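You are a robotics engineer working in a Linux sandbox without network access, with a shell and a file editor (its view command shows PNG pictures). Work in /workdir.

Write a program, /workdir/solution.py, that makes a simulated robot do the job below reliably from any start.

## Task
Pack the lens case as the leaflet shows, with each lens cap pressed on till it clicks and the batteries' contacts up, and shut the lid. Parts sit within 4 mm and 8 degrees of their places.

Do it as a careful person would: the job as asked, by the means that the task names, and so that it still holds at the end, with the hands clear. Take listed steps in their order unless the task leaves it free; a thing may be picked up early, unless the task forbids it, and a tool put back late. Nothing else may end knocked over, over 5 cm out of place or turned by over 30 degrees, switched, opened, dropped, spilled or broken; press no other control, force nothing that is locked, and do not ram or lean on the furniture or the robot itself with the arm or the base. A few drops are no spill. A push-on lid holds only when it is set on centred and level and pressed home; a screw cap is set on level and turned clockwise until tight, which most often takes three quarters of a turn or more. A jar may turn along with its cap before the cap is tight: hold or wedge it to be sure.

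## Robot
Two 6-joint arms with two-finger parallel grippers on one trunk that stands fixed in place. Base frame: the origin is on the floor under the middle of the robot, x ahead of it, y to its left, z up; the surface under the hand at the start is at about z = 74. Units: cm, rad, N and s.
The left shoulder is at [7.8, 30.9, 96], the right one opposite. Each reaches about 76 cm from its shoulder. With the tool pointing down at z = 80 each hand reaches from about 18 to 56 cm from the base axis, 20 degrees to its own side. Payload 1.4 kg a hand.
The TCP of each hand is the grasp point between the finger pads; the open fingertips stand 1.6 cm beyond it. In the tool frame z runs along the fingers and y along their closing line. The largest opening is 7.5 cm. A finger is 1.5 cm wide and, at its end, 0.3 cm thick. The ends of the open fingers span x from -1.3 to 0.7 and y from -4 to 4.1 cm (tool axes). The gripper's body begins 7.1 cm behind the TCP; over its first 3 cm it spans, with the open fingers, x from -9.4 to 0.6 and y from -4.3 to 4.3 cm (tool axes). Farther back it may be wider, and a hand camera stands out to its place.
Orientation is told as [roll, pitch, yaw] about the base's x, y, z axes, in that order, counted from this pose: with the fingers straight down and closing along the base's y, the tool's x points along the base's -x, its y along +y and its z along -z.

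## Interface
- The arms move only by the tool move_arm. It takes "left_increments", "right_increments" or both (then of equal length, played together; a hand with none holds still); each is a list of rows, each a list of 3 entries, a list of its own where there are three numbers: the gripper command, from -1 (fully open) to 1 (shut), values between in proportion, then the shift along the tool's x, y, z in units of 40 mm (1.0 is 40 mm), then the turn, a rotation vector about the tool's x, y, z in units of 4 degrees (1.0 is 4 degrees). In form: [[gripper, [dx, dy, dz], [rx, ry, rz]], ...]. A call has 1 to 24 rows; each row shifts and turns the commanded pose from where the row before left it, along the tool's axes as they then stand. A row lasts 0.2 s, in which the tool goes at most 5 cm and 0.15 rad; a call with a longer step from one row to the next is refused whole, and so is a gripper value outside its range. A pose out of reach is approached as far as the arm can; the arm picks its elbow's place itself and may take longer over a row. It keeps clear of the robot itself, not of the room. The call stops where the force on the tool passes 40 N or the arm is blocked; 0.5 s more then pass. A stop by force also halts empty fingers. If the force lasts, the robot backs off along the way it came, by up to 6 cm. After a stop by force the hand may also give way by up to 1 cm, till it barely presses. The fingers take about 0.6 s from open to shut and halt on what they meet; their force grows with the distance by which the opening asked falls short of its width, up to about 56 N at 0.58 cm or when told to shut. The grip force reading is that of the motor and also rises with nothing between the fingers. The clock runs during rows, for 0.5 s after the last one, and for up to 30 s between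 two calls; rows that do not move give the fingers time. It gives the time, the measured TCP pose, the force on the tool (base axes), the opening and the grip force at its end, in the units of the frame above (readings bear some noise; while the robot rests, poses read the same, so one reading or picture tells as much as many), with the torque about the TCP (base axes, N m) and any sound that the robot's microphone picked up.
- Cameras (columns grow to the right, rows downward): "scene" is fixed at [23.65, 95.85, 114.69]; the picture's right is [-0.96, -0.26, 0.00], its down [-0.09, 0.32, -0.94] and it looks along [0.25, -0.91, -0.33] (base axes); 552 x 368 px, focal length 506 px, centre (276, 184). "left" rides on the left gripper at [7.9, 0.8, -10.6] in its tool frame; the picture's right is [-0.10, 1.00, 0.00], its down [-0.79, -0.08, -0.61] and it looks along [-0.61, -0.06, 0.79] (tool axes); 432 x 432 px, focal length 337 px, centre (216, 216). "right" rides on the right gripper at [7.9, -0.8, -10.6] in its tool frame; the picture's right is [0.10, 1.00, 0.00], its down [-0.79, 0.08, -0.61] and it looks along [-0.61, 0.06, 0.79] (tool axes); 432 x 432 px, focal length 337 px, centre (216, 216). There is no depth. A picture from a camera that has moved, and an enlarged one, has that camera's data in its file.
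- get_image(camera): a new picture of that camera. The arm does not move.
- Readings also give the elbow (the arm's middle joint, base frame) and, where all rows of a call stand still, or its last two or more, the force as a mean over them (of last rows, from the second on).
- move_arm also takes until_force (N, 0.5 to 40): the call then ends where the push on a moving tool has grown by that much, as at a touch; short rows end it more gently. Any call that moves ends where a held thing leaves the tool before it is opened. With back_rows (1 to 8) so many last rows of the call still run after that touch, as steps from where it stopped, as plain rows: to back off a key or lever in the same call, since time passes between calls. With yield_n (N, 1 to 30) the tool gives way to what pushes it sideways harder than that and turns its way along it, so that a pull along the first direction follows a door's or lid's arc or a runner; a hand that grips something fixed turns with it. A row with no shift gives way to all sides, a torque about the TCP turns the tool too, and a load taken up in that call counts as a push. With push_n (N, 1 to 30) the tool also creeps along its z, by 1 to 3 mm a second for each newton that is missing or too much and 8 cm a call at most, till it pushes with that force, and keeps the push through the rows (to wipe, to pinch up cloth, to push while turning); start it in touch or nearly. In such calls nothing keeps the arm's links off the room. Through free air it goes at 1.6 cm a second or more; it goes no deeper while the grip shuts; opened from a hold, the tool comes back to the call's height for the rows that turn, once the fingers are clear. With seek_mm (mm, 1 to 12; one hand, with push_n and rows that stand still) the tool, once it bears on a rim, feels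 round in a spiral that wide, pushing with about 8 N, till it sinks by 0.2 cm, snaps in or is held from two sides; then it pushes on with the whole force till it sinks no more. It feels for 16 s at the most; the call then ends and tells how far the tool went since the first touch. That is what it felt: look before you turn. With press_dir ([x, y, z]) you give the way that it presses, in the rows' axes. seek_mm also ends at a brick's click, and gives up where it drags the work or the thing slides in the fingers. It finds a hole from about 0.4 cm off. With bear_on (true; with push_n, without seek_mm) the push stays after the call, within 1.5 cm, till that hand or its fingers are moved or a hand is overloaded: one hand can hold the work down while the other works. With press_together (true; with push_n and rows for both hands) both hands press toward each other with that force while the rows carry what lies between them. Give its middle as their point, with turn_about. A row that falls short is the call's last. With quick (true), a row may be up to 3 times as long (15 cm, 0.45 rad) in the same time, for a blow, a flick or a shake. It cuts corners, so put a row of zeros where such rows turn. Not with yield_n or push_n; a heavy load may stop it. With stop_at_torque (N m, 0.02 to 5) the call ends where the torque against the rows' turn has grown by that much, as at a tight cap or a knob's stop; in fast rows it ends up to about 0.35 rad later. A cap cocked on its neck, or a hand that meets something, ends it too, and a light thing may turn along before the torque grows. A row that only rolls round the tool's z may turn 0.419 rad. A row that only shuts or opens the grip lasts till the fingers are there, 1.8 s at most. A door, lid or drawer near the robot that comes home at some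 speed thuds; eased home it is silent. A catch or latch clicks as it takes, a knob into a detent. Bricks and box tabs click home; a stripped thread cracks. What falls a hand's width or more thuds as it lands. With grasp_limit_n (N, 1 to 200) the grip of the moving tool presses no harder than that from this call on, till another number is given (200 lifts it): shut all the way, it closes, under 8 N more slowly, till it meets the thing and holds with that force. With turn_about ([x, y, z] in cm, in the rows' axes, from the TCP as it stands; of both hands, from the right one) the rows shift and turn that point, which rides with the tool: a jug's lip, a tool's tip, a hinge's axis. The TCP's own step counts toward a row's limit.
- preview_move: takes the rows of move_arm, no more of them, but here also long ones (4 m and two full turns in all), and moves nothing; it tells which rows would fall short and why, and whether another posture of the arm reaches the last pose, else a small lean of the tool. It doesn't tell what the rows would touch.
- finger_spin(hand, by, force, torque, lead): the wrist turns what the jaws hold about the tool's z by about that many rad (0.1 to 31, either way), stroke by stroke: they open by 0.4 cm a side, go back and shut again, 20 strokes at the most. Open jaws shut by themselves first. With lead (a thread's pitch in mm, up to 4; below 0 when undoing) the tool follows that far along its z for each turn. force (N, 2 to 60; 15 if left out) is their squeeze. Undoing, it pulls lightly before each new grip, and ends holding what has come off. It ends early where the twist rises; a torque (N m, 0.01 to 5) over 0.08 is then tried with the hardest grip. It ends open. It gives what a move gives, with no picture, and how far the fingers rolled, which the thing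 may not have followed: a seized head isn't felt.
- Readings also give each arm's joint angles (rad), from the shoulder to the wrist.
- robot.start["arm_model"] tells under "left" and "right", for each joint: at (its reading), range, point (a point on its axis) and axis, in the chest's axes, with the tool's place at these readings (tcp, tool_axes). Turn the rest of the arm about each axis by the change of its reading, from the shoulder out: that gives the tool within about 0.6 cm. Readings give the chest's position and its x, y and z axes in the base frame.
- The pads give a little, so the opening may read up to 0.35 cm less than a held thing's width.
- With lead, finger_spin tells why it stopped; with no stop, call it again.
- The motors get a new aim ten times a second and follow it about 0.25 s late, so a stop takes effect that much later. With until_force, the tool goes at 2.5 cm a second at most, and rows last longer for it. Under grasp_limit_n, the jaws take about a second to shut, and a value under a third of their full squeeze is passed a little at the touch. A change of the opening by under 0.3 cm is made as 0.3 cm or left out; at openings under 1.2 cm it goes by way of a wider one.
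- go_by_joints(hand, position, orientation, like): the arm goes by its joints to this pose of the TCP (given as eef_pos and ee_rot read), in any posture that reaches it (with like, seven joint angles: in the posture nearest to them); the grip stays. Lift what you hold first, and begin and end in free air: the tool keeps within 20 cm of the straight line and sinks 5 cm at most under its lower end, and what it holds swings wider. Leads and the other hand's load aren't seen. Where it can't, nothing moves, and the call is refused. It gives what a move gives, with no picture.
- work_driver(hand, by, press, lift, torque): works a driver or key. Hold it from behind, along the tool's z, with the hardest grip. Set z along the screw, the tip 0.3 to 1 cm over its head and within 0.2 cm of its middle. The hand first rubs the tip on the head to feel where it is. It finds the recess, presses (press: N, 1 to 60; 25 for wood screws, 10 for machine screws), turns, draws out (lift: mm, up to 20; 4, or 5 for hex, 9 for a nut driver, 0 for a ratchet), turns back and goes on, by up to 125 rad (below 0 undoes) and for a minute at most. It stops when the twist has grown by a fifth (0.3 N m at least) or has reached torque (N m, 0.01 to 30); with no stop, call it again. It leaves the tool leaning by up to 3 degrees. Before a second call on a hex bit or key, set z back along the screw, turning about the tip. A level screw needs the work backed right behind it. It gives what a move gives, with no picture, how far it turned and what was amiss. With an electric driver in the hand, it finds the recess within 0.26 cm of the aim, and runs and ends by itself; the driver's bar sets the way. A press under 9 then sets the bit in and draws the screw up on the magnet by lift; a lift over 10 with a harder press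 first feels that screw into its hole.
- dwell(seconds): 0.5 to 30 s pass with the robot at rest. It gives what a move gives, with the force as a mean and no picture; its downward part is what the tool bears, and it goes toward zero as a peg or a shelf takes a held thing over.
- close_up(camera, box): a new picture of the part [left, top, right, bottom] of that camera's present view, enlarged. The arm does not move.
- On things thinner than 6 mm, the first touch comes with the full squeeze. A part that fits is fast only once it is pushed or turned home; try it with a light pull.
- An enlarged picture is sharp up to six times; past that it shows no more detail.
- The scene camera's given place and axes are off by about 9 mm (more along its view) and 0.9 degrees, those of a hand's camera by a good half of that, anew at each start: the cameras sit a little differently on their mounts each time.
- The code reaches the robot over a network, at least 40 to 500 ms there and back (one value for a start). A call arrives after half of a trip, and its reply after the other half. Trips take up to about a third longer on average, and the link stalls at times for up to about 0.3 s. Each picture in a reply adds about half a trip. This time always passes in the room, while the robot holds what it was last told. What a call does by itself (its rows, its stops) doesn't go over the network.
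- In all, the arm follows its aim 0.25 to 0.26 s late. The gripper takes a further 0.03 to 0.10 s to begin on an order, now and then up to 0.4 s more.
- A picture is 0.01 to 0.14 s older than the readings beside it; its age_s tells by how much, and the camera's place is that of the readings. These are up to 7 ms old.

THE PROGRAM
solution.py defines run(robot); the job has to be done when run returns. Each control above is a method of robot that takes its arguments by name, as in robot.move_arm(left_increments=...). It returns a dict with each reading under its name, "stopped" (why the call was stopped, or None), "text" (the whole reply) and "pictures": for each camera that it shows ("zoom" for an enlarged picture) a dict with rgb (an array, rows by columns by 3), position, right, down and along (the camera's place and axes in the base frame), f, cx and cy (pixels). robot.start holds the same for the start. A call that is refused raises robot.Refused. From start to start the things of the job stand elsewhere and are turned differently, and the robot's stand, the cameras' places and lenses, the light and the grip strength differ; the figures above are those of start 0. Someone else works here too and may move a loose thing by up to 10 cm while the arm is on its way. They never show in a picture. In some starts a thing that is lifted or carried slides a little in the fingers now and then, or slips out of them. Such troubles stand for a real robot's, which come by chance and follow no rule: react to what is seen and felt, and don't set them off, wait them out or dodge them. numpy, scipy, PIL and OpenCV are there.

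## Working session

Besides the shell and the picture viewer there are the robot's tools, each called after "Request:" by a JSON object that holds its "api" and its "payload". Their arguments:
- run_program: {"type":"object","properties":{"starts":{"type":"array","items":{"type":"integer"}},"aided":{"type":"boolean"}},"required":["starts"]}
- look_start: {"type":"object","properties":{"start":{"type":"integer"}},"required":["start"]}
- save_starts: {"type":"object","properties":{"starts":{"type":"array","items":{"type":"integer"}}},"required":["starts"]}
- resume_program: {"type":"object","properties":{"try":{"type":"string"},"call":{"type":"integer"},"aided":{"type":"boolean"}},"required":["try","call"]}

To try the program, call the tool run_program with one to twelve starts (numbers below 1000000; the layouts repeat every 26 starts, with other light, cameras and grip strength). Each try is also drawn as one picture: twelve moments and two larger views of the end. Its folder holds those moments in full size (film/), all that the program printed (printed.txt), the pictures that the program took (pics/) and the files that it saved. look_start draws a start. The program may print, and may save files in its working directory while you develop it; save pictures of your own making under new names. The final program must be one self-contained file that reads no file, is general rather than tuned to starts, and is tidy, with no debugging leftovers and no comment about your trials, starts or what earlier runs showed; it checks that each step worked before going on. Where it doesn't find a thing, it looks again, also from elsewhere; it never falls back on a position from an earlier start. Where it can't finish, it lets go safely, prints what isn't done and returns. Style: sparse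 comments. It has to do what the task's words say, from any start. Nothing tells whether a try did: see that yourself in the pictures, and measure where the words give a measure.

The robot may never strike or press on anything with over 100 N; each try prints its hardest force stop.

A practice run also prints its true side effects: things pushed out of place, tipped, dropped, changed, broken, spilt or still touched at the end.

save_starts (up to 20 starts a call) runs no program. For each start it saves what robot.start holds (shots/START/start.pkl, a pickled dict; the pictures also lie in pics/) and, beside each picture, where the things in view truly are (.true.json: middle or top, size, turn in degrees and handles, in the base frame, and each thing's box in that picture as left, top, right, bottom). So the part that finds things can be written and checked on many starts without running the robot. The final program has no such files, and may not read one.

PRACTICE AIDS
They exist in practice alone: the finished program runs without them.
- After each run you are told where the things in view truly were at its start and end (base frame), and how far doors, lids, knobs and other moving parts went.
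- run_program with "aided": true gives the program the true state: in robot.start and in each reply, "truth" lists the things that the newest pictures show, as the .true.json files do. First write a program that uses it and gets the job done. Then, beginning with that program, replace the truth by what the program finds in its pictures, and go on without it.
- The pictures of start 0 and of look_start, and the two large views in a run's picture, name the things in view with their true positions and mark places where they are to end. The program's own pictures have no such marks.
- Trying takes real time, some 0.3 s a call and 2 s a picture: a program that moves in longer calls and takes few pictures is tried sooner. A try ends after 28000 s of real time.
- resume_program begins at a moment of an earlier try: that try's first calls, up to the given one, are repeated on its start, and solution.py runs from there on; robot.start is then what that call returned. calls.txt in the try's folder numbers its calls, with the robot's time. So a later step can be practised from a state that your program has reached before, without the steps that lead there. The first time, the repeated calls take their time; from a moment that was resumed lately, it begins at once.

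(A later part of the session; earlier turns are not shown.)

View /workdir/view/a.png

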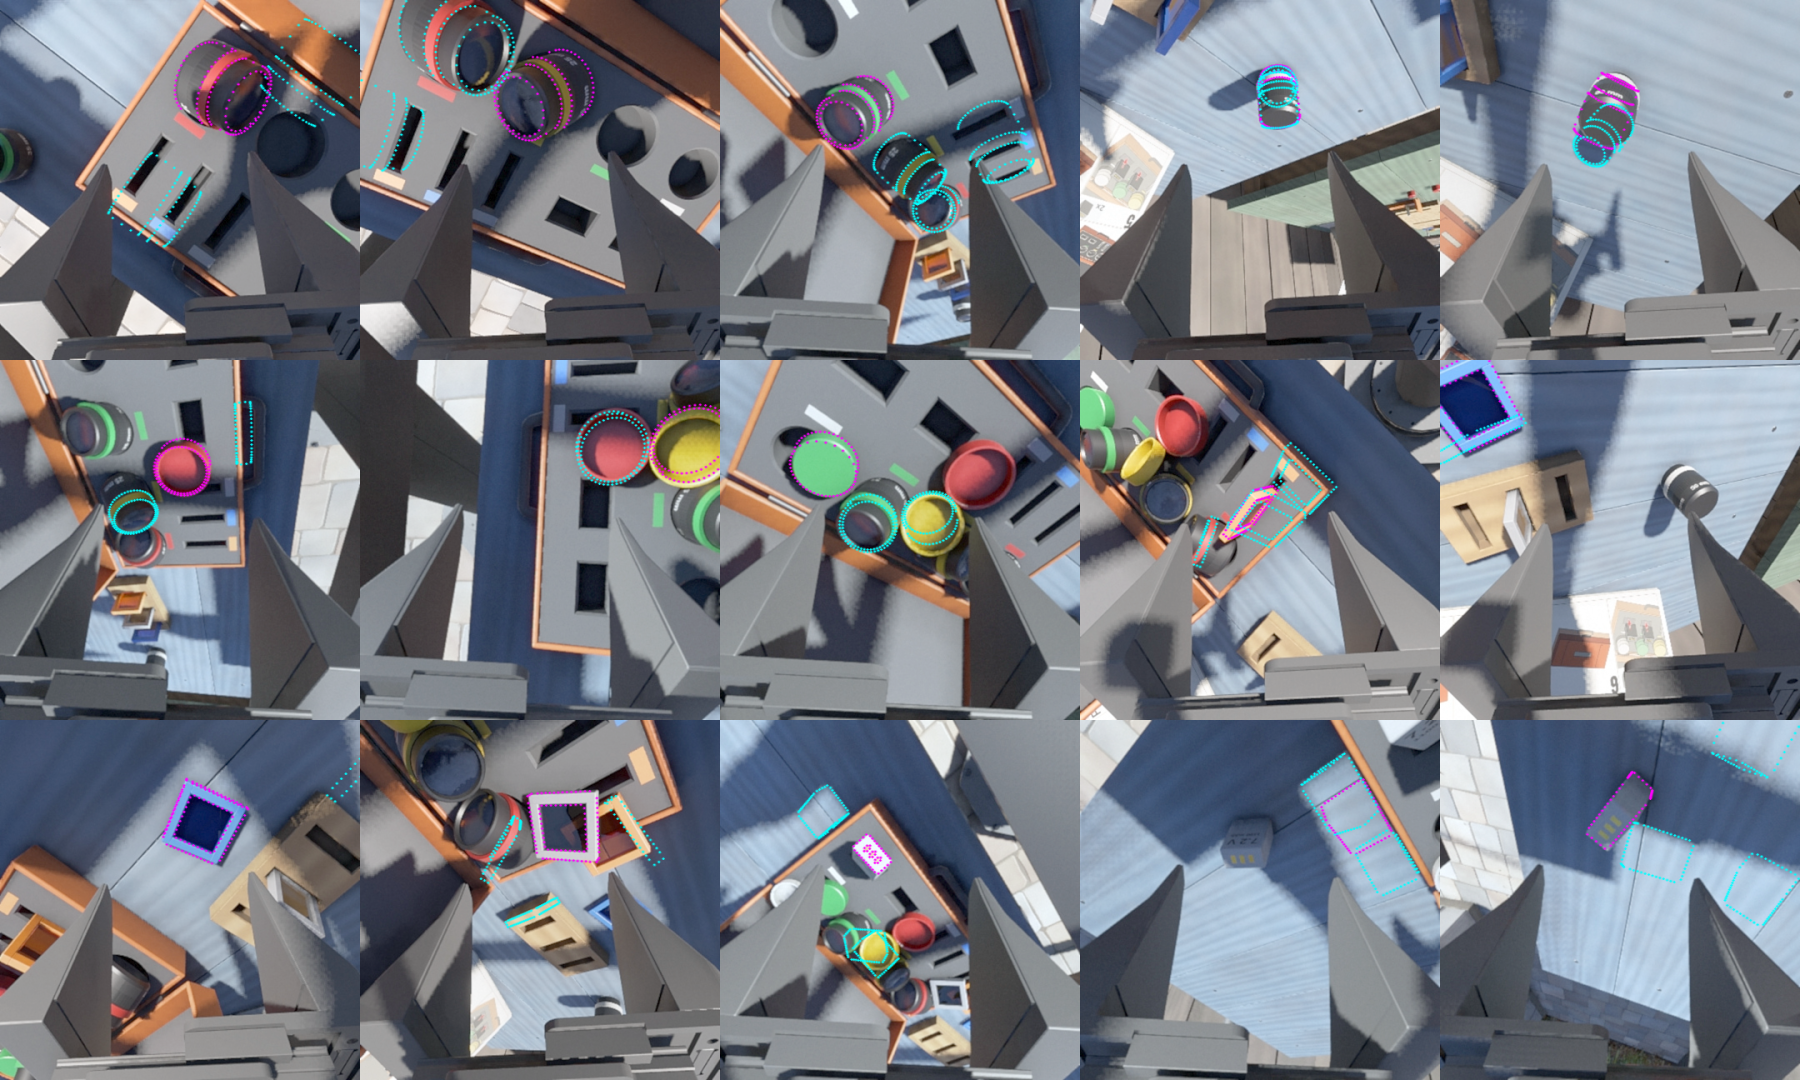

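```bash
cd /workdir; wc -l src/*; cat src/a_geo.py src/b_edges.py
```

```text
   155 src/a_geo.py
   227 src/b_edges.py
   287 src/c_models.py
   395 src/d_world.py
    35 src/e_body.py
   254 src/f_arm.py
   122 src/g_look.py
   190 src/h_plan.py
   283 src/i_hands.py
   292 src/j_job.py
  2240 total
"""Packs the lens case: lenses, caps, filters, batteries, then shuts the lid. Units: cm, rad, N."""
import copy
import heapq
import itertools
from collections import namedtuple

import cv2
import numpy as np
from scipy.spatial.transform import Rotation

cv2.setNumThreads(1)
DEG = np.pi / 180
TABLE = 74.0
EX, EY, EZ = np.eye(3)
RANDOM = np.random.default_rng(0)


# Rigid transforms, as 4 x 4 matrices with any leading axes.

def shift(x=0.0, y=0.0, z=0.0):
    x, y, z = np.broadcast_arrays(x, y, z)
    T = np.zeros(x.shape + (4, 4)) + np.eye(4)
    T[..., 0, 3], T[..., 1, 3], T[..., 2, 3] = x, y, z
    return T


def turn(axis, angle):
    T = np.zeros(np.shape(angle) + (4, 4)) + np.eye(4)
    i, j = (axis + 1) % 3, (axis + 2) % 3
    T[..., i, i] = T[..., j, j] = np.cos(angle)
    T[..., j, i] = np.sin(angle)
    T[..., i, j] = -T[..., j, i]
    return T


def flat(x, y, yaw=0.0, z=TABLE):
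    return shift(x, y, z) @ turn(2, yaw)


def from_twist(v):
    T = shift(*v.T[:3])
    T[..., :3, :3] = Rotation.from_rotvec(v[..., 3:]).as_matrix()
    return T


def to_twist(T):
    return np.r_[T[:3, 3], Rotation.from_matrix(T[:3, :3]).as_rotvec()]


def inv(T):
    U = np.zeros_like(T)
    U[..., :3, :3] = np.swapaxes(T[..., :3, :3], -1, -2)
    U[..., :3, 3] = -(U[..., :3, :3] @ T[..., :3, 3:])[..., 0]
    U[..., 3, 3] = 1
    return U


def apply(T, points):
    return points @ np.swapaxes(T[..., :3, :3], -1, -2) + T[..., None, :3, 3]


def yaw_of(T):
    return np.arctan2(T[..., 1, 0], T[..., 0, 0])


def lean_of(T):
    return np.arccos(np.clip(T[..., 2, 2], -1, 1))


def is_square(T):
    """Whether one of the pose's axes is upright."""
    return np.abs(T[..., 2, :3]).max(-1) > 0.9995


def level(T, z):
    return flat(T[..., 0, 3], T[..., 1, 3], yaw_of(T), z)


def wrap(angle, period=2 * np.pi):
    return (angle + period / 2) % period - period / 2


def norm(v):
    return np.sqrt(np.square(v).sum(-1))


def unit(v):
    v = np.asarray(v, float)
    return v / np.maximum(norm(v), 1e-9)[..., None]


def grid(*axes):
    return [a.ravel() for a in np.meshgrid(*axes, indexing='ij')]


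def span(half, step):
    n = int(round(half / step))
    return np.arange(-n, n + 1) * step


# Arm kinematics. side is +1 for the left arm and -1 for the right one.
# Joints: heading, shoulder, elbow, wrist pitch, wrist side, roll.

UPPER, FORE, WRIST, HAND, OFFSET, BEND = 26.4, 25.23, 7.41, 16.64, 4.4, 0.24
Q_LOW = np.array([-1.9, -1.1, BEND + 0.22, -1.5, -1.48, -2.0])
Q_HIGH = np.array([1.9, 1.7, 2.7, 1.5, 1.48, 2.0])
Q_SPARE = np.array([0.3, 0.3, 0.17, 0.028, 0.045, 0.05])
STIFFNESS = np.array([80, 80, 80, 10, 10, 10]) * 100.0
DOWN = np.diag([-1.0, 1.0, -1.0, 1.0])


def links(side, q):
    q = np.moveaxis(np.asarray(q, float), -1, 0)
    upper = shift(6, 30 * side, 96) @ turn(2, q[0]) @ shift(2) @ turn(1, q[1])
    fore = upper @ shift(z=UPPER) @ turn(1, q[2] - BEND)
    wrist = fore @ shift(z=FORE) @ turn(1, q[3] + BEND)
    tool = wrist @ shift(z=WRIST) @ turn(0, q[4]) @ turn(2, q[5]) @ shift(OFFSET, 0, HAND)
    return upper, fore, wrist, tool


def fk(side, q):
    return links(side, q)[3]


def ik(side, T):
    joint = T[..., :3, 3] - T[..., :3, :3] @ [OFFSET, 0, HAND] - [6, 30 * side, 96]
    heading = np.arctan2(joint[..., 1], joint[..., 0])
    M = turn(2, -heading) @ T
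    pitch = np.arctan2(M[..., 0, 2], M[..., 2, 2]) % (2 * np.pi)
    r = norm(joint[..., :2]) - 2 - WRIST * np.sin(pitch)
    z = joint[..., 2] - WRIST * np.cos(pitch)
    elbow = np.arccos(np.clip((r * r + z * z - UPPER ** 2 - FORE ** 2) / (2 * UPPER * FORE), -1, 1))
    shoulder = np.arctan2(r, z) - np.arctan2(FORE * np.sin(elbow), UPPER + FORE * np.cos(elbow))
    return np.stack([heading, shoulder, elbow + BEND, pitch - shoulder - elbow - BEND,
                     -np.arcsin(np.clip(M[..., 1, 2], -1, 1)), np.arctan2(M[..., 1, 0], M[..., 1, 1])], -1)


def slack(q):
    """How far the joints are from their limits; negative where the pose is out of reach."""
    return np.minimum(q - Q_LOW, Q_HIGH - q).min(-1)


def loaded(side, q, force):
    """The joint angles to ask for so that the soft joints, held at q, push with this force."""
    levers = (fk(side, q[..., None, :] + 1e-4 * np.eye(6)) - fk(side, q)[..., None, :, :])[..., :3, 3] / 1e-4
    return q + levers @ force / STIFFNESS


def camera_mount(side):
    along = unit([-0.6097, -0.0593 * side, 0.7904])
    right = unit([-0.0975 * side, 0.9952, 0.0])
    right = unit(right - along * (right @ along))
    T = shift(7.96, 0.765 * side, -10.64)
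    T[:3, :3] = np.c_[right, np.cross(along, right), along]
    return T


# Pictures, and models made of edge points that are matched against them.

def lookup(image, u, v):
    u, v = np.atleast_2d(u - 0.5).astype(np.float32), np.atleast_2d(v - 0.5).astype(np.float32)
    return cv2.remap(image, u, v, cv2.INTER_LINEAR, borderValue=(np.nan,) * 4)


class View:
    """A hand camera's picture as log colour; what the gripper hides is NaN."""

    def __init__(self, picture, arm):
        self.arm, self.q, self.width = arm, arm.q.copy(), arm.width
        self.f, self.centre = picture['f'], np.array([picture['cx'], picture['cy']])
        rgb = np.asarray(picture['rgb'], np.float32)
        self.size = np.array(rgb.shape[1::-1])
        self.log = cv2.GaussianBlur(np.log((rgb + 12) / (330 - rgb)), (0, 0), 0.7)

    @property
    def tool(self):
        return self.arm.tool_at(self.q)

    @property
    def pose(self):
        return self.tool @ self.arm.mount

    def pixels(self, points):
        depth = np.where(points[..., 2:] > 1, points[..., 2:], np.nan)
        return points[..., :2] / depth * self.f + self.centre

    def hide(self, corners, margin):
        """Blanks the outline of a convex body whose corners are given in the camera's frame."""
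        points = corners[:, :2] / np.maximum(corners[:, 2:], 0.5) * self.f + self.centre
        hull = cv2.convexHull(np.clip(points, -2e4, 2e4).astype(np.int32))
        mask = np.zeros(self.log.shape[:2], np.uint8)
        cv2.fillConvexPoly(mask, hull, 1)
        cv2.polylines(mask, [hull], True, 1, max(1, int(2 * margin * self.f)))
        self.log[mask > 0] = np.nan

    def hide_gripper(self, margin=0.012):
        for hull in gripper_hulls(self.width):
            self.hide(apply(inv(self.arm.mount), hull), margin)

    def without(self, solids):
        view = copy.copy(self)
        view.log = self.log.copy()
        for solid in solids:
            view.hide(apply(inv(self.pose), solid.corners()), 0.01)
        return view

    def colours(self, T, points):
        """Log colour at points of a model whose pose in the world is T."""
        uv = np.nan_to_num(self.pixels(apply(inv(self.pose) @ T, points)), nan=-9)
        chunks = [lookup(self.log, *uv[k:k + 30000].T)[0] for k in range(0, len(uv), 30000)]
        return np.vstack(chunks + [np.zeros((0, 3))])


class Edges:
    """Each point has a place, a tangent, a way outward, a face that must be seen, one that must not,
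    and the colour step expected from outside to inside (zero where any step will do)."""

    def __init__(self, *pieces):
        self.rows = np.vstack(pieces)
        self.place, self.tangent, self.out, self.front, self.back, self.step = np.split(self.rows, 6, 1)

    def moved(self, T):
        return edge_rows(apply(T, self.place), *[v @ T[:3, :3].T for v in (self.tangent, self.out, self.front, self.back)],
                         self.step)

    def facing(self, eye):
        ray = unit(eye[..., None, :] - self.place)
        return ((ray * self.front).sum(-1) > 0.12) & ((ray * self.back).sum(-1) <= 0.05)


def edge_rows(*columns):
    return np.hstack(np.broadcast_arrays(*[np.atleast_2d(c) for c in columns]))


def circle(x, y, z, radius, count):
    a = np.arange(count) * 2 * np.pi / count
    out = np.c_[np.cos(a), np.sin(a), 0 * a]
    return out * radius + [x, y, z], np.cross(EZ, out), out


def oblong(x, y, z, length, width, spacing):
    parts = []
    for out, half, across in ((EX, length, width), (EY, width, length)):
        count = max(1, int(round(across / spacing)))
        along = (np.arange(count)[:, None] + 0.5 - count / 2) / count * (across - 0.1)
        for sign in (1, -1):
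            tangent = np.cross(EZ, sign * out)
            parts.append(edge_rows([x, y, z] + sign * out * half / 2 + along * tangent, tangent, sign * out))
    return np.split(np.vstack(parts), 3, 1)


def marking(curve, step):
    return edge_rows(*curve, EZ, 0 * EZ, unit(step))


def top_edge(curve, step):
    place, tangent, out = curve
    return edge_rows(place, tangent, unit(out + EZ), EZ, out, unit(step))


def side_edge(curve, step, inside=1):
    """A level line on an upright face; inside is +1 where the inside lies above it."""
    place, tangent, out = curve
    return edge_rows(place, tangent, inside * unit(out - EZ), out, 0 * EZ, unit(step))


def match(view, model, poses, gap):
    """For each pose in the world, how well the picture shows the model's steps, from -1 to 1."""
    if not len(poses):
        return np.zeros(0)
    channels, which = np.unique(model.step, axis=0, return_inverse=True)
    blur = max(0.3, 0.4 * gap * view.f / np.median(norm(poses[::17, :3, 3] - view.pose[:3, 3])))
    images = [cv2.GaussianBlur(view.log @ c.astype(np.float32) if c.any() else view.log, (0, 0), blur) for c in channels]
    lens = np.array([[view.f, 0, view.centre[0], 0], [0, view.f, view.centre[1], 0], [0, 0, 1, 0]])
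    sums = []
    for start in range(0, len(poses), 2000):
        T = inv(view.pose) @ poses[start:start + 2000]
        P, eye = (lens @ T).astype(np.float32), inv(T)[:, :3, 3]
        eye = (eye / norm(eye)[:, None]).astype(np.float32)
        total, count, due = np.zeros((3, len(T)))
        for k, image in enumerate(images):
            pick = which.ravel() == k
            sides = []
            for sign in (-1, 1):
                X = np.c_[model.place[pick] + sign * gap * model.out[pick], np.ones(pick.sum())].T.astype(np.float32)
                depth = 1 / np.maximum(P[:, 2] @ X, 1e-3)
                sides.append(lookup(image, P[:, 0] @ X * depth, P[:, 1] @ X * depth))
            step = sides[0] - sides[1] if image.ndim == 2 else 0.6 * norm(sides[0] - sides[1]) - 0.05
            facing = (eye @ model.front[pick].T.astype(np.float32) > 0.12) \
                & (eye @ model.back[pick].T.astype(np.float32) <= 0.05)
            seen = facing & (step == step)
            total += np.where(seen, np.clip(step * 3.3, -1, 1), 0).sum(1)
            count += seen.sum(1)
            due += facing.sum(1)
        sums.append([total, count, due])
    total, count, due = np.hstack(sums)
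    return total / (0.65 * count + 0.35 * np.maximum(due, 0.8 * due.max()) + 1e-6)


def find_edges(view, model, T, reach):
    """Looks up to reach (cm) across each edge of the model, posed at T in the camera's frame."""
    index = np.flatnonzero(model.facing(inv(T)[:3, 3]))
    X = apply(T, model.place[index])
    uv = view.pixels(X)
    along = unit(view.pixels(X + 0.01 * model.tangent[index] @ T[:3, :3].T) - uv)
    normal = np.c_[-along[:, 1], along[:, 0]]
    normal *= np.sign(((view.pixels(X + 0.01 * model.out[index] @ T[:3, :3].T) - uv) * normal).sum(1))[:, None]
    keep = np.all((uv > 0) & (uv < view.size), 1) & np.isfinite(normal[:, 0])
    index, X, uv, normal = index[keep], X[keep], uv[keep], normal[keep]
    if not len(index):
        return index, uv, normal, np.zeros(0, bool)
    pixels = np.maximum(reach * view.f / X[:, 2], 2.0)
    pitch = np.maximum(pixels / 14, 0.5)
    offsets = np.arange(-17, 18) * pitch[:, None]
    line = lookup(view.log, uv[:, :1] + offsets * normal[:, :1], uv[:, 1:] + offsets * normal[:, 1:])
    step, offsets = line[:, :-4] - line[:, 4:], offsets[:, 3:-3]
    clear = np.isfinite(step[:, 11:20, 0]).all(1)
    step = np.nan_to_num(step)
    size, wanted = norm(step), model.step[index]
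    strength = np.where(wanted.any(1)[:, None], (step * wanted[:, None]).sum(2), size)
    before, peak, after = strength[:, :-2], strength[:, 1:-1], strength[:, 2:]
    chroma = np.abs(wanted.sum(1))[:, None] < 0.9
    good = (peak >= before) & (peak > after) & (peak > 0.09) & (np.abs(offsets) <= pixels[:, None]) \
        & (peak > np.where(chroma, 0.15, 0.6) * size[:, 1:-1])
    merit = good * np.sqrt(np.abs(peak)) * np.exp(-0.7 * (offsets / pixels[:, None]) ** 2)
    at = np.arange(len(index)), merit.argmax(1)
    fine = 0.5 * (before[at] - after[at]) / np.minimum(before[at] - 2 * peak[at] + after[at], -1e-6)
    found = uv + (offsets[at] + np.clip(fine, -1, 1) * pitch)[:, None] * normal
    return index[clear], found[clear], normal[clear], good[at][clear]


class Fit:
    """Moves a model from the pose T (camera frame) onto the picture's edges. The pose is expected at
    prior, with the covariance doubt along and about the model's axes."""

    def __init__(self, view, model, T, reaches, doubt, prior=None):
        prior, firmness = T if prior is None else prior, np.linalg.inv(doubt)
        self.info = np.zeros((6, 6))
        for reach in reaches:
            self.support, self.count, self.seen, self.index = 0.0, 0, 0.0, []
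            index, found, normal, good = find_edges(view, model, T, reach)
            if good.sum() < 6:
                break
            place, found, normal = model.place[index[good]], found[good], normal[good]
            for _ in range(3):
                X = apply(T, place)
                scale = view.f / X[:, 2]
                error = np.nan_to_num(((found - view.pixels(X)) * normal).sum(1), nan=99)
                push = np.c_[normal, -(normal * X[:, :2]).sum(1) / X[:, 2]] * scale[:, None] @ T[:3, :3]
                J = np.c_[push, np.cross(place, push)]
                weight = 0.5 / (np.maximum(reach * scale / 3, 0.6) ** 2 + error ** 2)
                self.info = J.T @ (J * weight[:, None])
                pull = J.T @ (weight * error) - firmness @ to_twist(inv(prior) @ T)
                T = T @ from_twist(np.linalg.solve(self.info + firmness, pull))
            self.index = index[good][np.abs(error) < np.maximum(0.05 * scale, 0.9)]
            self.count = len(self.index)
            self.support = self.count / len(index)
            self.seen = len(index) / max(1, model.facing(inv(T)[:3, 3]).sum())
        self.pose, self.world = T, view.pose @ T
        self.doubt = np.linalg.inv(self.info + firmness)


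def doubt(*sigma):
    return np.diag(np.square(sigma))


def outer_doubt(T, *sigma):
    """The same for a model at the pose T, given along and about the outer frame's axes."""
    R = np.kron(np.eye(2), T[:3, :3])
    return R.T @ doubt(*sigma) @ R


def climb(view, model, poses, middle, steps):
    """Moves each pose to the best of random ones near it, by steps (cm, rad) that shrink. Square poses stay square."""
    for move, swing in steps:
        twists = RANDOM.normal(size=(80, 6)) * np.repeat([move, swing], 3) * np.linspace(0, 1.5, 80)[:, None]
        changes = np.where(is_square(poses)[:, None, None, None], from_twist(twists * [1, 1, 1, 0, 0, 1]), from_twist(twists))
        pivots = shift(*(poses @ middle)[:, :3, 3].T)[:, None]
        trials = pivots @ changes @ inv(pivots) @ poses[:, None]
        scores = match(view, model, trials.reshape(-1, 4, 4), 0.8 * move).reshape(len(poses), -1)
        poses = trials[np.arange(len(poses)), scores.argmax(1)]
    return poses, scores.max(1)
```

```bash
cd /workdir; cat src/c_models.py
```

```text
# The things of the job. A part's frame is at the middle of its foot, the case's at the middle of its foam's top,
# with x along the hinge and y toward it.

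ANY = (0, 0, 0)
ON_DARK = {'red': (1, -0.3, -0.3), 'yellow': (1, 0.8, -0.4), 'green': (-0.3, 1, 0.1), 'white': (1, 1, 1),
           'orange': (1, 0.5, -0.2), 'blue': (0, 0.4, 1), 'grey': (1, 1, 1)}
ON_TABLE = {'red': (1, -0.6, -0.4), 'yellow': (0.6, 0.4, -1), 'green': (-0.65, 1, -0.35), 'white': (1, 0.6, 0.2),
            'orange': (1, 0, -1), 'blue': (-1, 0, 1), 'grey': (-1, 0, 1), 'gold': (0.5, 0.3, -1),
            'black': (0.45, -0.25, -1)}
HUES = {'red': ((0.55, -0.15), (2, 0.1)), 'yellow': ((0.15, 0.5), (0.35, 1.6)), 'green': ((-0.4, 0.25), (-1.6, 1.4)),
        'white': ((-0.25, -0.25), (0.15, 0.15))}
LENSES = {'red': (5.5, 4.8, -10.72), 'yellow': (5.1, 5.2, -3.42), 'green': (4.7, 5.5, 3.88), 'white': (4.3, 5.8, 11.18)}
FILTERS = {'orange': -11.5, 'blue': -7.5, 'grey': -3.5}
RACK_SLOTS, RACK_FLOOR = (-4.2, 0, 4.2), 0.6
WELL_Y, SLOT_Y, POCKET_Y, POCKETS = 4.2, -3.8, -4.0, (3.5, 10.3)
FOAM, DEPTH = TABLE + 3.8, 3.0
HINGE, LID_LENGTH, LID_DEPTH = 8.9, 17.6, 4.4
LID_OPEN, LID_AJAR = 108 * DEG, 60 * DEG
CAP_HEIGHT, CAP_DEPTH = 1.4, 1.1


def has_hue(logs, colour, within=0.3):
    """HUES gives each paint's range of (red - green, green - blue); yellow is paler still in full sun."""
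    a, b = np.array(HUES[colour])
    chroma = -np.diff(logs, axis=-1) - a
    bleached = np.clip(logs.max(-1) - 0.3, 0, 0.3) * (colour == 'yellow')
    return norm(chroma - np.clip(chroma @ (b - a) / ((b - a) @ (b - a)), -bleached, 1)[..., None] * (b - a)) < within


def case_edges():
    labels = [marking(oblong(x, 0.7, -0.15, 2.65, 0.76, 0.33), ON_DARK[c]) for c, (_, _, x) in LENSES.items()]
    labels += [marking(oblong(x, -7.34, -0.15, 2.24, 0.94, 0.33), ON_DARK[c]) for c, x in FILTERS.items()]
    return Edges(*labels, marking(oblong(0, 0, -0.15, 29.98, 16.37, 0.8), (-1, -0.1, 0.5)))


def bevelled_top(radius, height, count, step):
    """The outline of a round top with a bevelled edge: either of the bevel's rims, as the view has it."""
    place, tangent, out = circle(0, 0, height, radius, count)
    bevel = unit(out + EZ)
    return (edge_rows(place - 0.12 * EZ, tangent, bevel, bevel, out, unit(step)),
            edge_rows(place - 0.12 * out, tangent, bevel, EZ, bevel - 0.07 * EZ, unit(step)))


def lens_edges(colour, count):
    r, h = LENSES[colour][0] / 2, LENSES[colour][1]
    place, tangent, out = circle(0, 0, h - 1.3, r + 0.04, count)
    return Edges(edge_rows(place, tangent, unit(out + EZ), unit(out + 0.3 * EZ), out - 0.07 * EZ, unit(ON_TABLE[colour])),
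                 side_edge(circle(0, 0, h - 2, r + 0.03, count), ON_DARK[colour]),
                 side_edge(circle(0, 0, h - 1.25, r - 0.22, count), ON_DARK[colour], -1),
                 side_edge(circle(0, 0, 0.36, r - 0.02, count // 2), ON_TABLE['black']),
                 *bevelled_top(r - 0.31, h + 0.02, count // 2, ON_TABLE['black']))


def cap_edges(colour, count, step=None):
    r, step = LENSES[colour][0] / 2, step or ON_TABLE[colour]
    return Edges(*bevelled_top(r, CAP_HEIGHT, count, step), side_edge(circle(0, 0, 0, r, count), step))


def battery_edges(spacing, step=ON_TABLE['white']):
    contacts = [marking(oblong(x, 0, 5.22, 0.4, 0.81, spacing), ON_TABLE['gold']) for x in (-0.81, 0, 0.81)]
    return Edges(*contacts, top_edge(oblong(0, 0, 5.1, 3.78, 2.18, 1.6 * spacing), step),
                 side_edge(oblong(0, 0, 0.1, 3.78, 2.18, 1.6 * spacing), step))


def rack_edges(spacing):
    outline = [edge(oblong(0, 0, z, 13, 7.2, spacing), (1, 0.2, -1)) for edge, z in ((top_edge, 2), (side_edge, 0))]
    return Edges(*outline)


def box_lines(size, spacing, least=3):
    """For each of a box's twelve edges: points, their tangent, and the two faces that meet there."""
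    axes, half = np.eye(3), np.array(size) / 2
    for k, first, second in zip(*grid(range(3), (-1, 1), (-1, 1))):
        a, b = first * axes[k - 1], second * axes[k - 2]
        along = np.linspace(-0.8, 0.8, int(max(size[k] / spacing, least)))[:, None]
        yield (a + b + EZ + axes[k] * along) * half - 0.02 * (a + b), axes[k], a, b


def drum_lines(radius, heights, end, count):
    """The same for a cylinder's rim at one end, and for its side taken as count flat strips."""
    place, tangent, out = circle(0, 0, 0, radius, count)
    wide = (np.pi / count + 0.02) * tangent
    return [(place - 0.05 * out + end * EZ, tangent, out, np.sign(end - heights[0]) * EZ)] \
        + [(place + z * EZ, EZ, out + wide, out - wide) for z in heights]


def outline_edges(lines, step):
    """Edges that count where just one of their two faces is seen."""
    return [edge_rows(place, tangent, unit(a + b), *faces[::order], unit(step)) for place, tangent, a, b in lines
            for faces in [(a - 0.1 * b, b - 0.1 * a)] for order in (1, -1)]


def box_edges(size, spacing):
    """All twelve edges of a box, each seen while one of its two faces is."""
    return Edges(*[edge_rows(place, tangent, unit(a + b), front, back, ANY)
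                   for place, tangent, a, b in box_lines(size, spacing, 7) for front, back in ((a, 0 * a), (b, a))])


def tumbled_edges(kind, colour, size, count, step=None):
    """A part's outline and marks as seen from any side."""
    r, h, spacing = size[0] / 2, size[2], 18 / count
    step = step or ON_TABLE['black' if kind == 'lens' else 'white' if colour in ('', 'grey') else colour]
    if kind == 'lens':
        lines = drum_lines(r, np.arange(0.7, h - 2, 2 * spacing), 0.3, count)
        marks = outline_edges(drum_lines(r - 0.31, [h - 0.6], h - 0.05, count), ANY)
        marks += [side_edge(circle(0, 0, h - 2, r + 0.03, count), ON_DARK[colour]), marking(circle(0, 0, h, r - 0.68, count // 2), ANY)]
        for radius, back in ((r + 0.04, EZ), (r - 0.25, -EZ)):
            place, tangent, out = circle(0, 0, h - 1.27, radius, count)
            marks.append(edge_rows(place, tangent, unit(EZ - 0.3 * out), out, back, unit(ON_DARK[colour])))
    elif kind == 'cap':
        lines = drum_lines(r, [0.45], 0.03, count) + drum_lines(r, [0.95], h - 0.05, count)
        place, tangent, out = circle(0, 0, h - 0.1, r - 0.04, count // 2)
        marks = [edge_rows(*circle(0, 0, 0, r - 0.3, count), -EZ, 0 * EZ, ANY), edge_rows(place, tangent, unit(out - EZ), out, -EZ, ANY)]
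    elif kind == 'filter':
        lines, window = box_lines(size, spacing), Edges(marking(oblong(0, 0, 0.2, 3.5, 3.5, spacing), -np.array(ON_DARK[colour])))
        marks = [window.moved(shift(z=h / 2) @ turn(1, angle)) for angle in (np.pi / 2, -np.pi / 2)]
    else:
        lines = box_lines(size, spacing)
        marks = [marking(oblong(x, 0, 5.22, 0.4, 0.81, spacing), ON_TABLE['gold']) for x in (-0.81, 0, 0.81)][::1 if count > 12 else 3]
    return Edges(*outline_edges(lines, step), *marks)


def finger_edges():
    outer = np.array([[0.64, 3.945, 1.6], [0.655, 4.42, -1.16], [0.685, 5.76, -4.41]])
    inner = np.array([[0.48, 3.742, 1.6], [-0.53, 3.75, 1.63], [-1.83, 3.77, 0.26], [-4.94, 3.96, -3.32]])
    lines = [(a, b, 8, EY) for a, b in zip(outer, outer[1:])] + [(a, b, 6, -EY) for a, b in zip(inner, inner[1:])]
    rows = []
    for mirror in ([1, 1, 1], [1, -1, 1]):
        for a, b, count, out in lines + [(outer[0], inner[0], 3, EZ)]:
            place = a + (b - a) * np.linspace(0.15, 0.85, count)[:, None]
            rows.append(edge_rows(place * mirror, unit(b - a) * mirror, out * mirror, unit(EX - EZ), 0 * EZ,
                                  unit([-0.7, -1, -1.3])))
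    return Edges(*rows)


def gripper_hulls(width):
    """Convex pieces of the gripper as its own camera sees it, in the tool frame."""
    front = [[0.65, 0.2, 1.63], [0.6, 0, 1.63], [-0.55, 0, 1.65], [-1.85, 0, 0.3], [-3.1, 0.05, -1.2], [0.67, 0.7, -1.2]]
    back = [[-3.1, 0.05, -1.2], [0.67, 0.7, -1.2], [-5, 0.2, -3.3], [-9.5, 0.4, -4.3], [0.7, 2.8, -5.8], [0.7, 0.3, -6.5]]
    hulls = [(np.array(piece) + [0, width / 2, 0]) * [1, sign, 1] for piece in (front, back) for sign in (1, -1)]
    return hulls + [np.c_[tuple(grid([0.8, -9.5], [-6.5, 6.5], [-5.9, -10]))]]


def lid_edges():
    """The lid's outline against whatever lies beyond it, and its label."""
    rows, axes, half = [], np.eye(3), np.array([15.5, 8.7, 1.95])
    for k, first, second in zip(*grid(range(3), (-1, 1), (-1, 1))):
        a, b = first * axes[k - 1], second * axes[k - 2]
        place = (a + b + axes[k] * np.linspace(-0.85, 0.85, int(2 * half[k]))[:, None]) * half + [0, -HINGE, half[2]]
        if (a + b)[1] < 1:
            rows += [edge_rows(place, axes[k], unit(a + b), *faces, unit(ON_TABLE['orange'])) for faces in ((a, b), (b, a))]
    return Edges(*rows, marking(oblong(0, 0.2 - HINGE, 3.9, 10.15, 3.05, 0.6), ON_TABLE['blue']))


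CASE_EDGES, FINGER_EDGES, LID_EDGES = case_edges(), finger_edges(), lid_edges()


class Solid:
    """A box, given by its pose and its ranges, whose upright corners are rounded by radius."""

    def __init__(self, pose, xs, ys, zs, radius=0.0, owner=None):
        ranges = np.array([xs, ys, zs], float)
        self.pose, self.half = pose @ shift(*ranges.mean(1)), np.ptp(ranges, axis=1) / 2
        self.radius, self.owner, self.inverse = float(radius), owner, inv(self.pose)
        self.core, self.reach = (self.half - [radius, radius, 0])[:, None], np.abs(self.pose[:3, :3]) @ self.half

    def distance(self, points):
        shape, inverse = points.shape[:-1], self.inverse.astype(points.dtype)
        x, y, z = np.abs(inverse[:3, :3] @ points.reshape(-1, 3).T + inverse[:3, 3:]) - self.core.astype(points.dtype)
        side = np.sqrt(np.maximum(x, 0) ** 2 + np.maximum(y, 0) ** 2) + np.minimum(np.maximum(x, y), 0) - self.radius
        return (np.sqrt(np.maximum(side, 0) ** 2 + np.maximum(z, 0) ** 2) + np.minimum(np.maximum(side, z), 0)).reshape(shape)

    def corners(self, margin=0.0):
        if self.radius:
            return apply(self.pose, np.vstack([circle(0, 0, z * self.half[2], self.radius + margin, 20)[0] for z in (-1, 1)]))
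        return apply(self.pose, np.c_[tuple(grid(*[(-h, h) for h in self.half + [margin, margin, 0]]))])

    def blocks(self, eye, points, margin=0.0):
        a, b = [p @ self.inverse[:3, :3].T + self.inverse[:3, 3] for p in (eye, points)]
        half = self.half + margin - [0.1 * self.radius, 0.1 * self.radius, 0]
        ray = np.where(np.abs(b - a) < 1e-9, 1e-9, b - a)
        near, far = (-half - a) / ray, (half - a) / ray
        return np.maximum(np.minimum(near, far).max(-1), 0) < np.minimum(np.maximum(near, far).min(-1), 0.995)


def lid_frame(case, angle):
    """At the hinge, with the shut lid lying along -y and rising along z."""
    return case @ shift(y=HINGE) @ turn(0, -angle)


def case_solids(case, angle=LID_OPEN):
    lid = lid_frame(case, angle)
    return [Solid(case, (-15.5, 15.5), (-8.7, 8.9), (-3.8, 0), owner='case'),
            Solid(case, (-4.8, 4.8), (-11.4, -8.7), (-2.8, -0.6), owner='case'),
            Solid(lid, (-15.5, 15.5), (-LID_LENGTH, 0), (0, LID_DEPTH), owner='lid'),
            Solid(lid, (-2, 2), (-LID_LENGTH - 0.6, -LID_LENGTH), (-1.2, 1.5), owner='lid')]


class Thing:
    """A loose thing. Its pose is None while it hasn't been found; once packed it has a seat in the case's frame.
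    A part that may not be standing upright on the table or in the rack counts as tumbled."""

    def __init__(self, kind, colour, size, model, rough, gap, period=0.0):
        self.kind, self.colour, self.size = kind, colour, np.array(size, float)
        self.model, self.rough, self.gap, self.period = model, rough, gap, period
        self.name, self.middle = f'{colour} {kind}'.strip(), shift(z=size[2] / 2)
        self.close = cap_edges(colour, 64, ANY) if kind == 'cap' else battery_edges(0.2, ANY) if kind == 'battery' else model
        self.pose, self.seat, self.last_place, self.tumbled, self.failures = None, None, None, False, 0

    def any_side(self, count, step=None):
        return tumbled_edges(self.kind, self.colour, self.size, count, step)

    def attitudes(self):
        """Poses of all kinds about the origin as the middle."""
        yaw, lean, spin = grid(np.arange(0, 360, 15), np.arange(0, 181, 22.5), np.arange(0, 180 if self.period else 1, 30))
        distinct = (lean % 180 > 0) | (spin == 0) & (yaw < 180 * bool(self.period) + 1)
        return (turn(2, yaw * DEG) @ turn(1, lean * DEG) @ turn(2, spin * DEG) @ inv(self.middle))[distinct]

    def lowest(self, poses):
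        return apply(poses, self.solid(shift()).corners())[..., 2].min(-1)

    def solid(self, pose=None):
        x, y, z = self.size
        return Solid(self.pose if pose is None else pose, (-x / 2, x / 2), (-y / 2, y / 2), (0, z),
                     0.0 if self.period else x / 2, self)

    def seats(self):
        if self.kind == 'battery':
            return [shift(x, POCKET_Y, -DEPTH) for x in POCKETS]
        if self.kind == 'filter':
            return [shift(FILTERS[self.colour], SLOT_Y, -DEPTH)]
        _, height, x = LENSES[self.colour]
        return [shift(x, WELL_Y, (height - CAP_DEPTH) * (self.kind == 'cap') - DEPTH)]

    def plausible(self, view, poses):
        """Those of the poses at which a point or two of the thing would have about the right colour."""
        if self.kind == 'cap':
            return poses[has_hue(view.colours(shift(z=CAP_HEIGHT), poses[:, :3, 3]), self.colour, 0.45)]
        if self.kind == 'lens' and self.colour != 'white':
            toward = unit((view.pose[:3, 3] - poses[:, :3, 3]) * [1, 1, 0]) * (self.size[0] / 2 - 0.05)
            return poses[np.any([has_hue(view.colours(shift(z=self.size[2] - drop), poses[:, :3, 3] + toward * out),
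                                         self.colour, 0.4) for drop, out in ((1.4, 1), (1.1, 0.9), (1.7, 1.1))], 0)]
        if self.kind == 'rack':
            logs = [view.colours(shift(x, y, 2), poses[:, :3, 3]) for x, y in zip(*grid(span(2, 2), span(2, 2)))]
            poses = poses[np.sum([log[:, 0] > log[:, 2] + 0.1 for log in logs], 0) >= 4]
        if self.kind == 'battery':
            gold = [view.colours(shift(x, y, 5.2), poses[:, :3, 3]) @ unit(ON_TABLE['gold'])
                    for x, y in ((0, 0), (0.7, 0.7), (-0.7, 0.7), (0.7, -0.7), (-0.7, -0.7))]
            poses = poses[gold[0] > np.sort(gold[1:], 0)[2] + 0.08]
        return (poses[:, None] @ turn(2, np.arange(0, self.period + 0.01, 0.21))).reshape(-1, 4, 4)

    def painted(self, view, model, fit, within):
        if self.kind not in ('lens', 'cap'):
            return True
        rows = [k for k in fit.index if self.kind == 'cap' or 1 < self.size[2] - model.place[k, 2] < 2.1]
        logs = view.colours(fit.world, (model.place - (0.15 if self.kind == 'lens' else 0.4) * model.out)[rows])
        return has_hue(logs, self.colour, within).sum() > 0.5 * max(len(rows), 10)


def twins(part):
    """The turns of a part that leave it looking the same, but for those about its own z."""
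    return part.middle @ turn(0, np.arange(4 if part.kind == 'filter' else 1) * np.pi / 2) @ inv(part.middle)


def make_parts():
    parts = [Thing('lens', c, (d, d, h), lens_edges(c, 64), lens_edges(c, 20), 0.3) for c, (d, h, _) in LENSES.items()]
    parts += [Thing('cap', c, (d, d, CAP_HEIGHT), cap_edges(c, 64), cap_edges(c, 20), 0.35)
              for c, (d, _, _) in LENSES.items()]
    parts += [Thing('filter', c, (0.8, 5, 5), box_edges((0.8, 5, 5), 0.3), None, 0.2, np.pi) for c in FILTERS]
    return parts + [Thing('battery', '', (3.8, 2.2, 5.2), battery_edges(0.2), battery_edges(0.8), 0.22, np.pi)
                    for _ in POCKETS]


SHEET = turn(0, 63 * DEG) @ shift(y=14.85)


def leaflet_edges():
    """The three pictures of the shut case in the leaflet's lower row."""
    rows = []
    for x, slant, length, width in ((-5.1, -0.25, 8.2, 4.6), (4.9, -0.25, 8.2, 4.6), (15.0, 0, 9.0, 5.4)):
        place, tangent, out = oblong(0, 0, 0, length, width, 2.0)
        T = SHEET @ flat(x, -7.4, slant, 0)
        R = T[:3, :3].T
        rows.append(edge_rows(apply(T, place), tangent @ R, out @ R, EZ @ R, 0 * EZ, unit((1, -0.4, -0.7))))
    return Edges(*rows)
```

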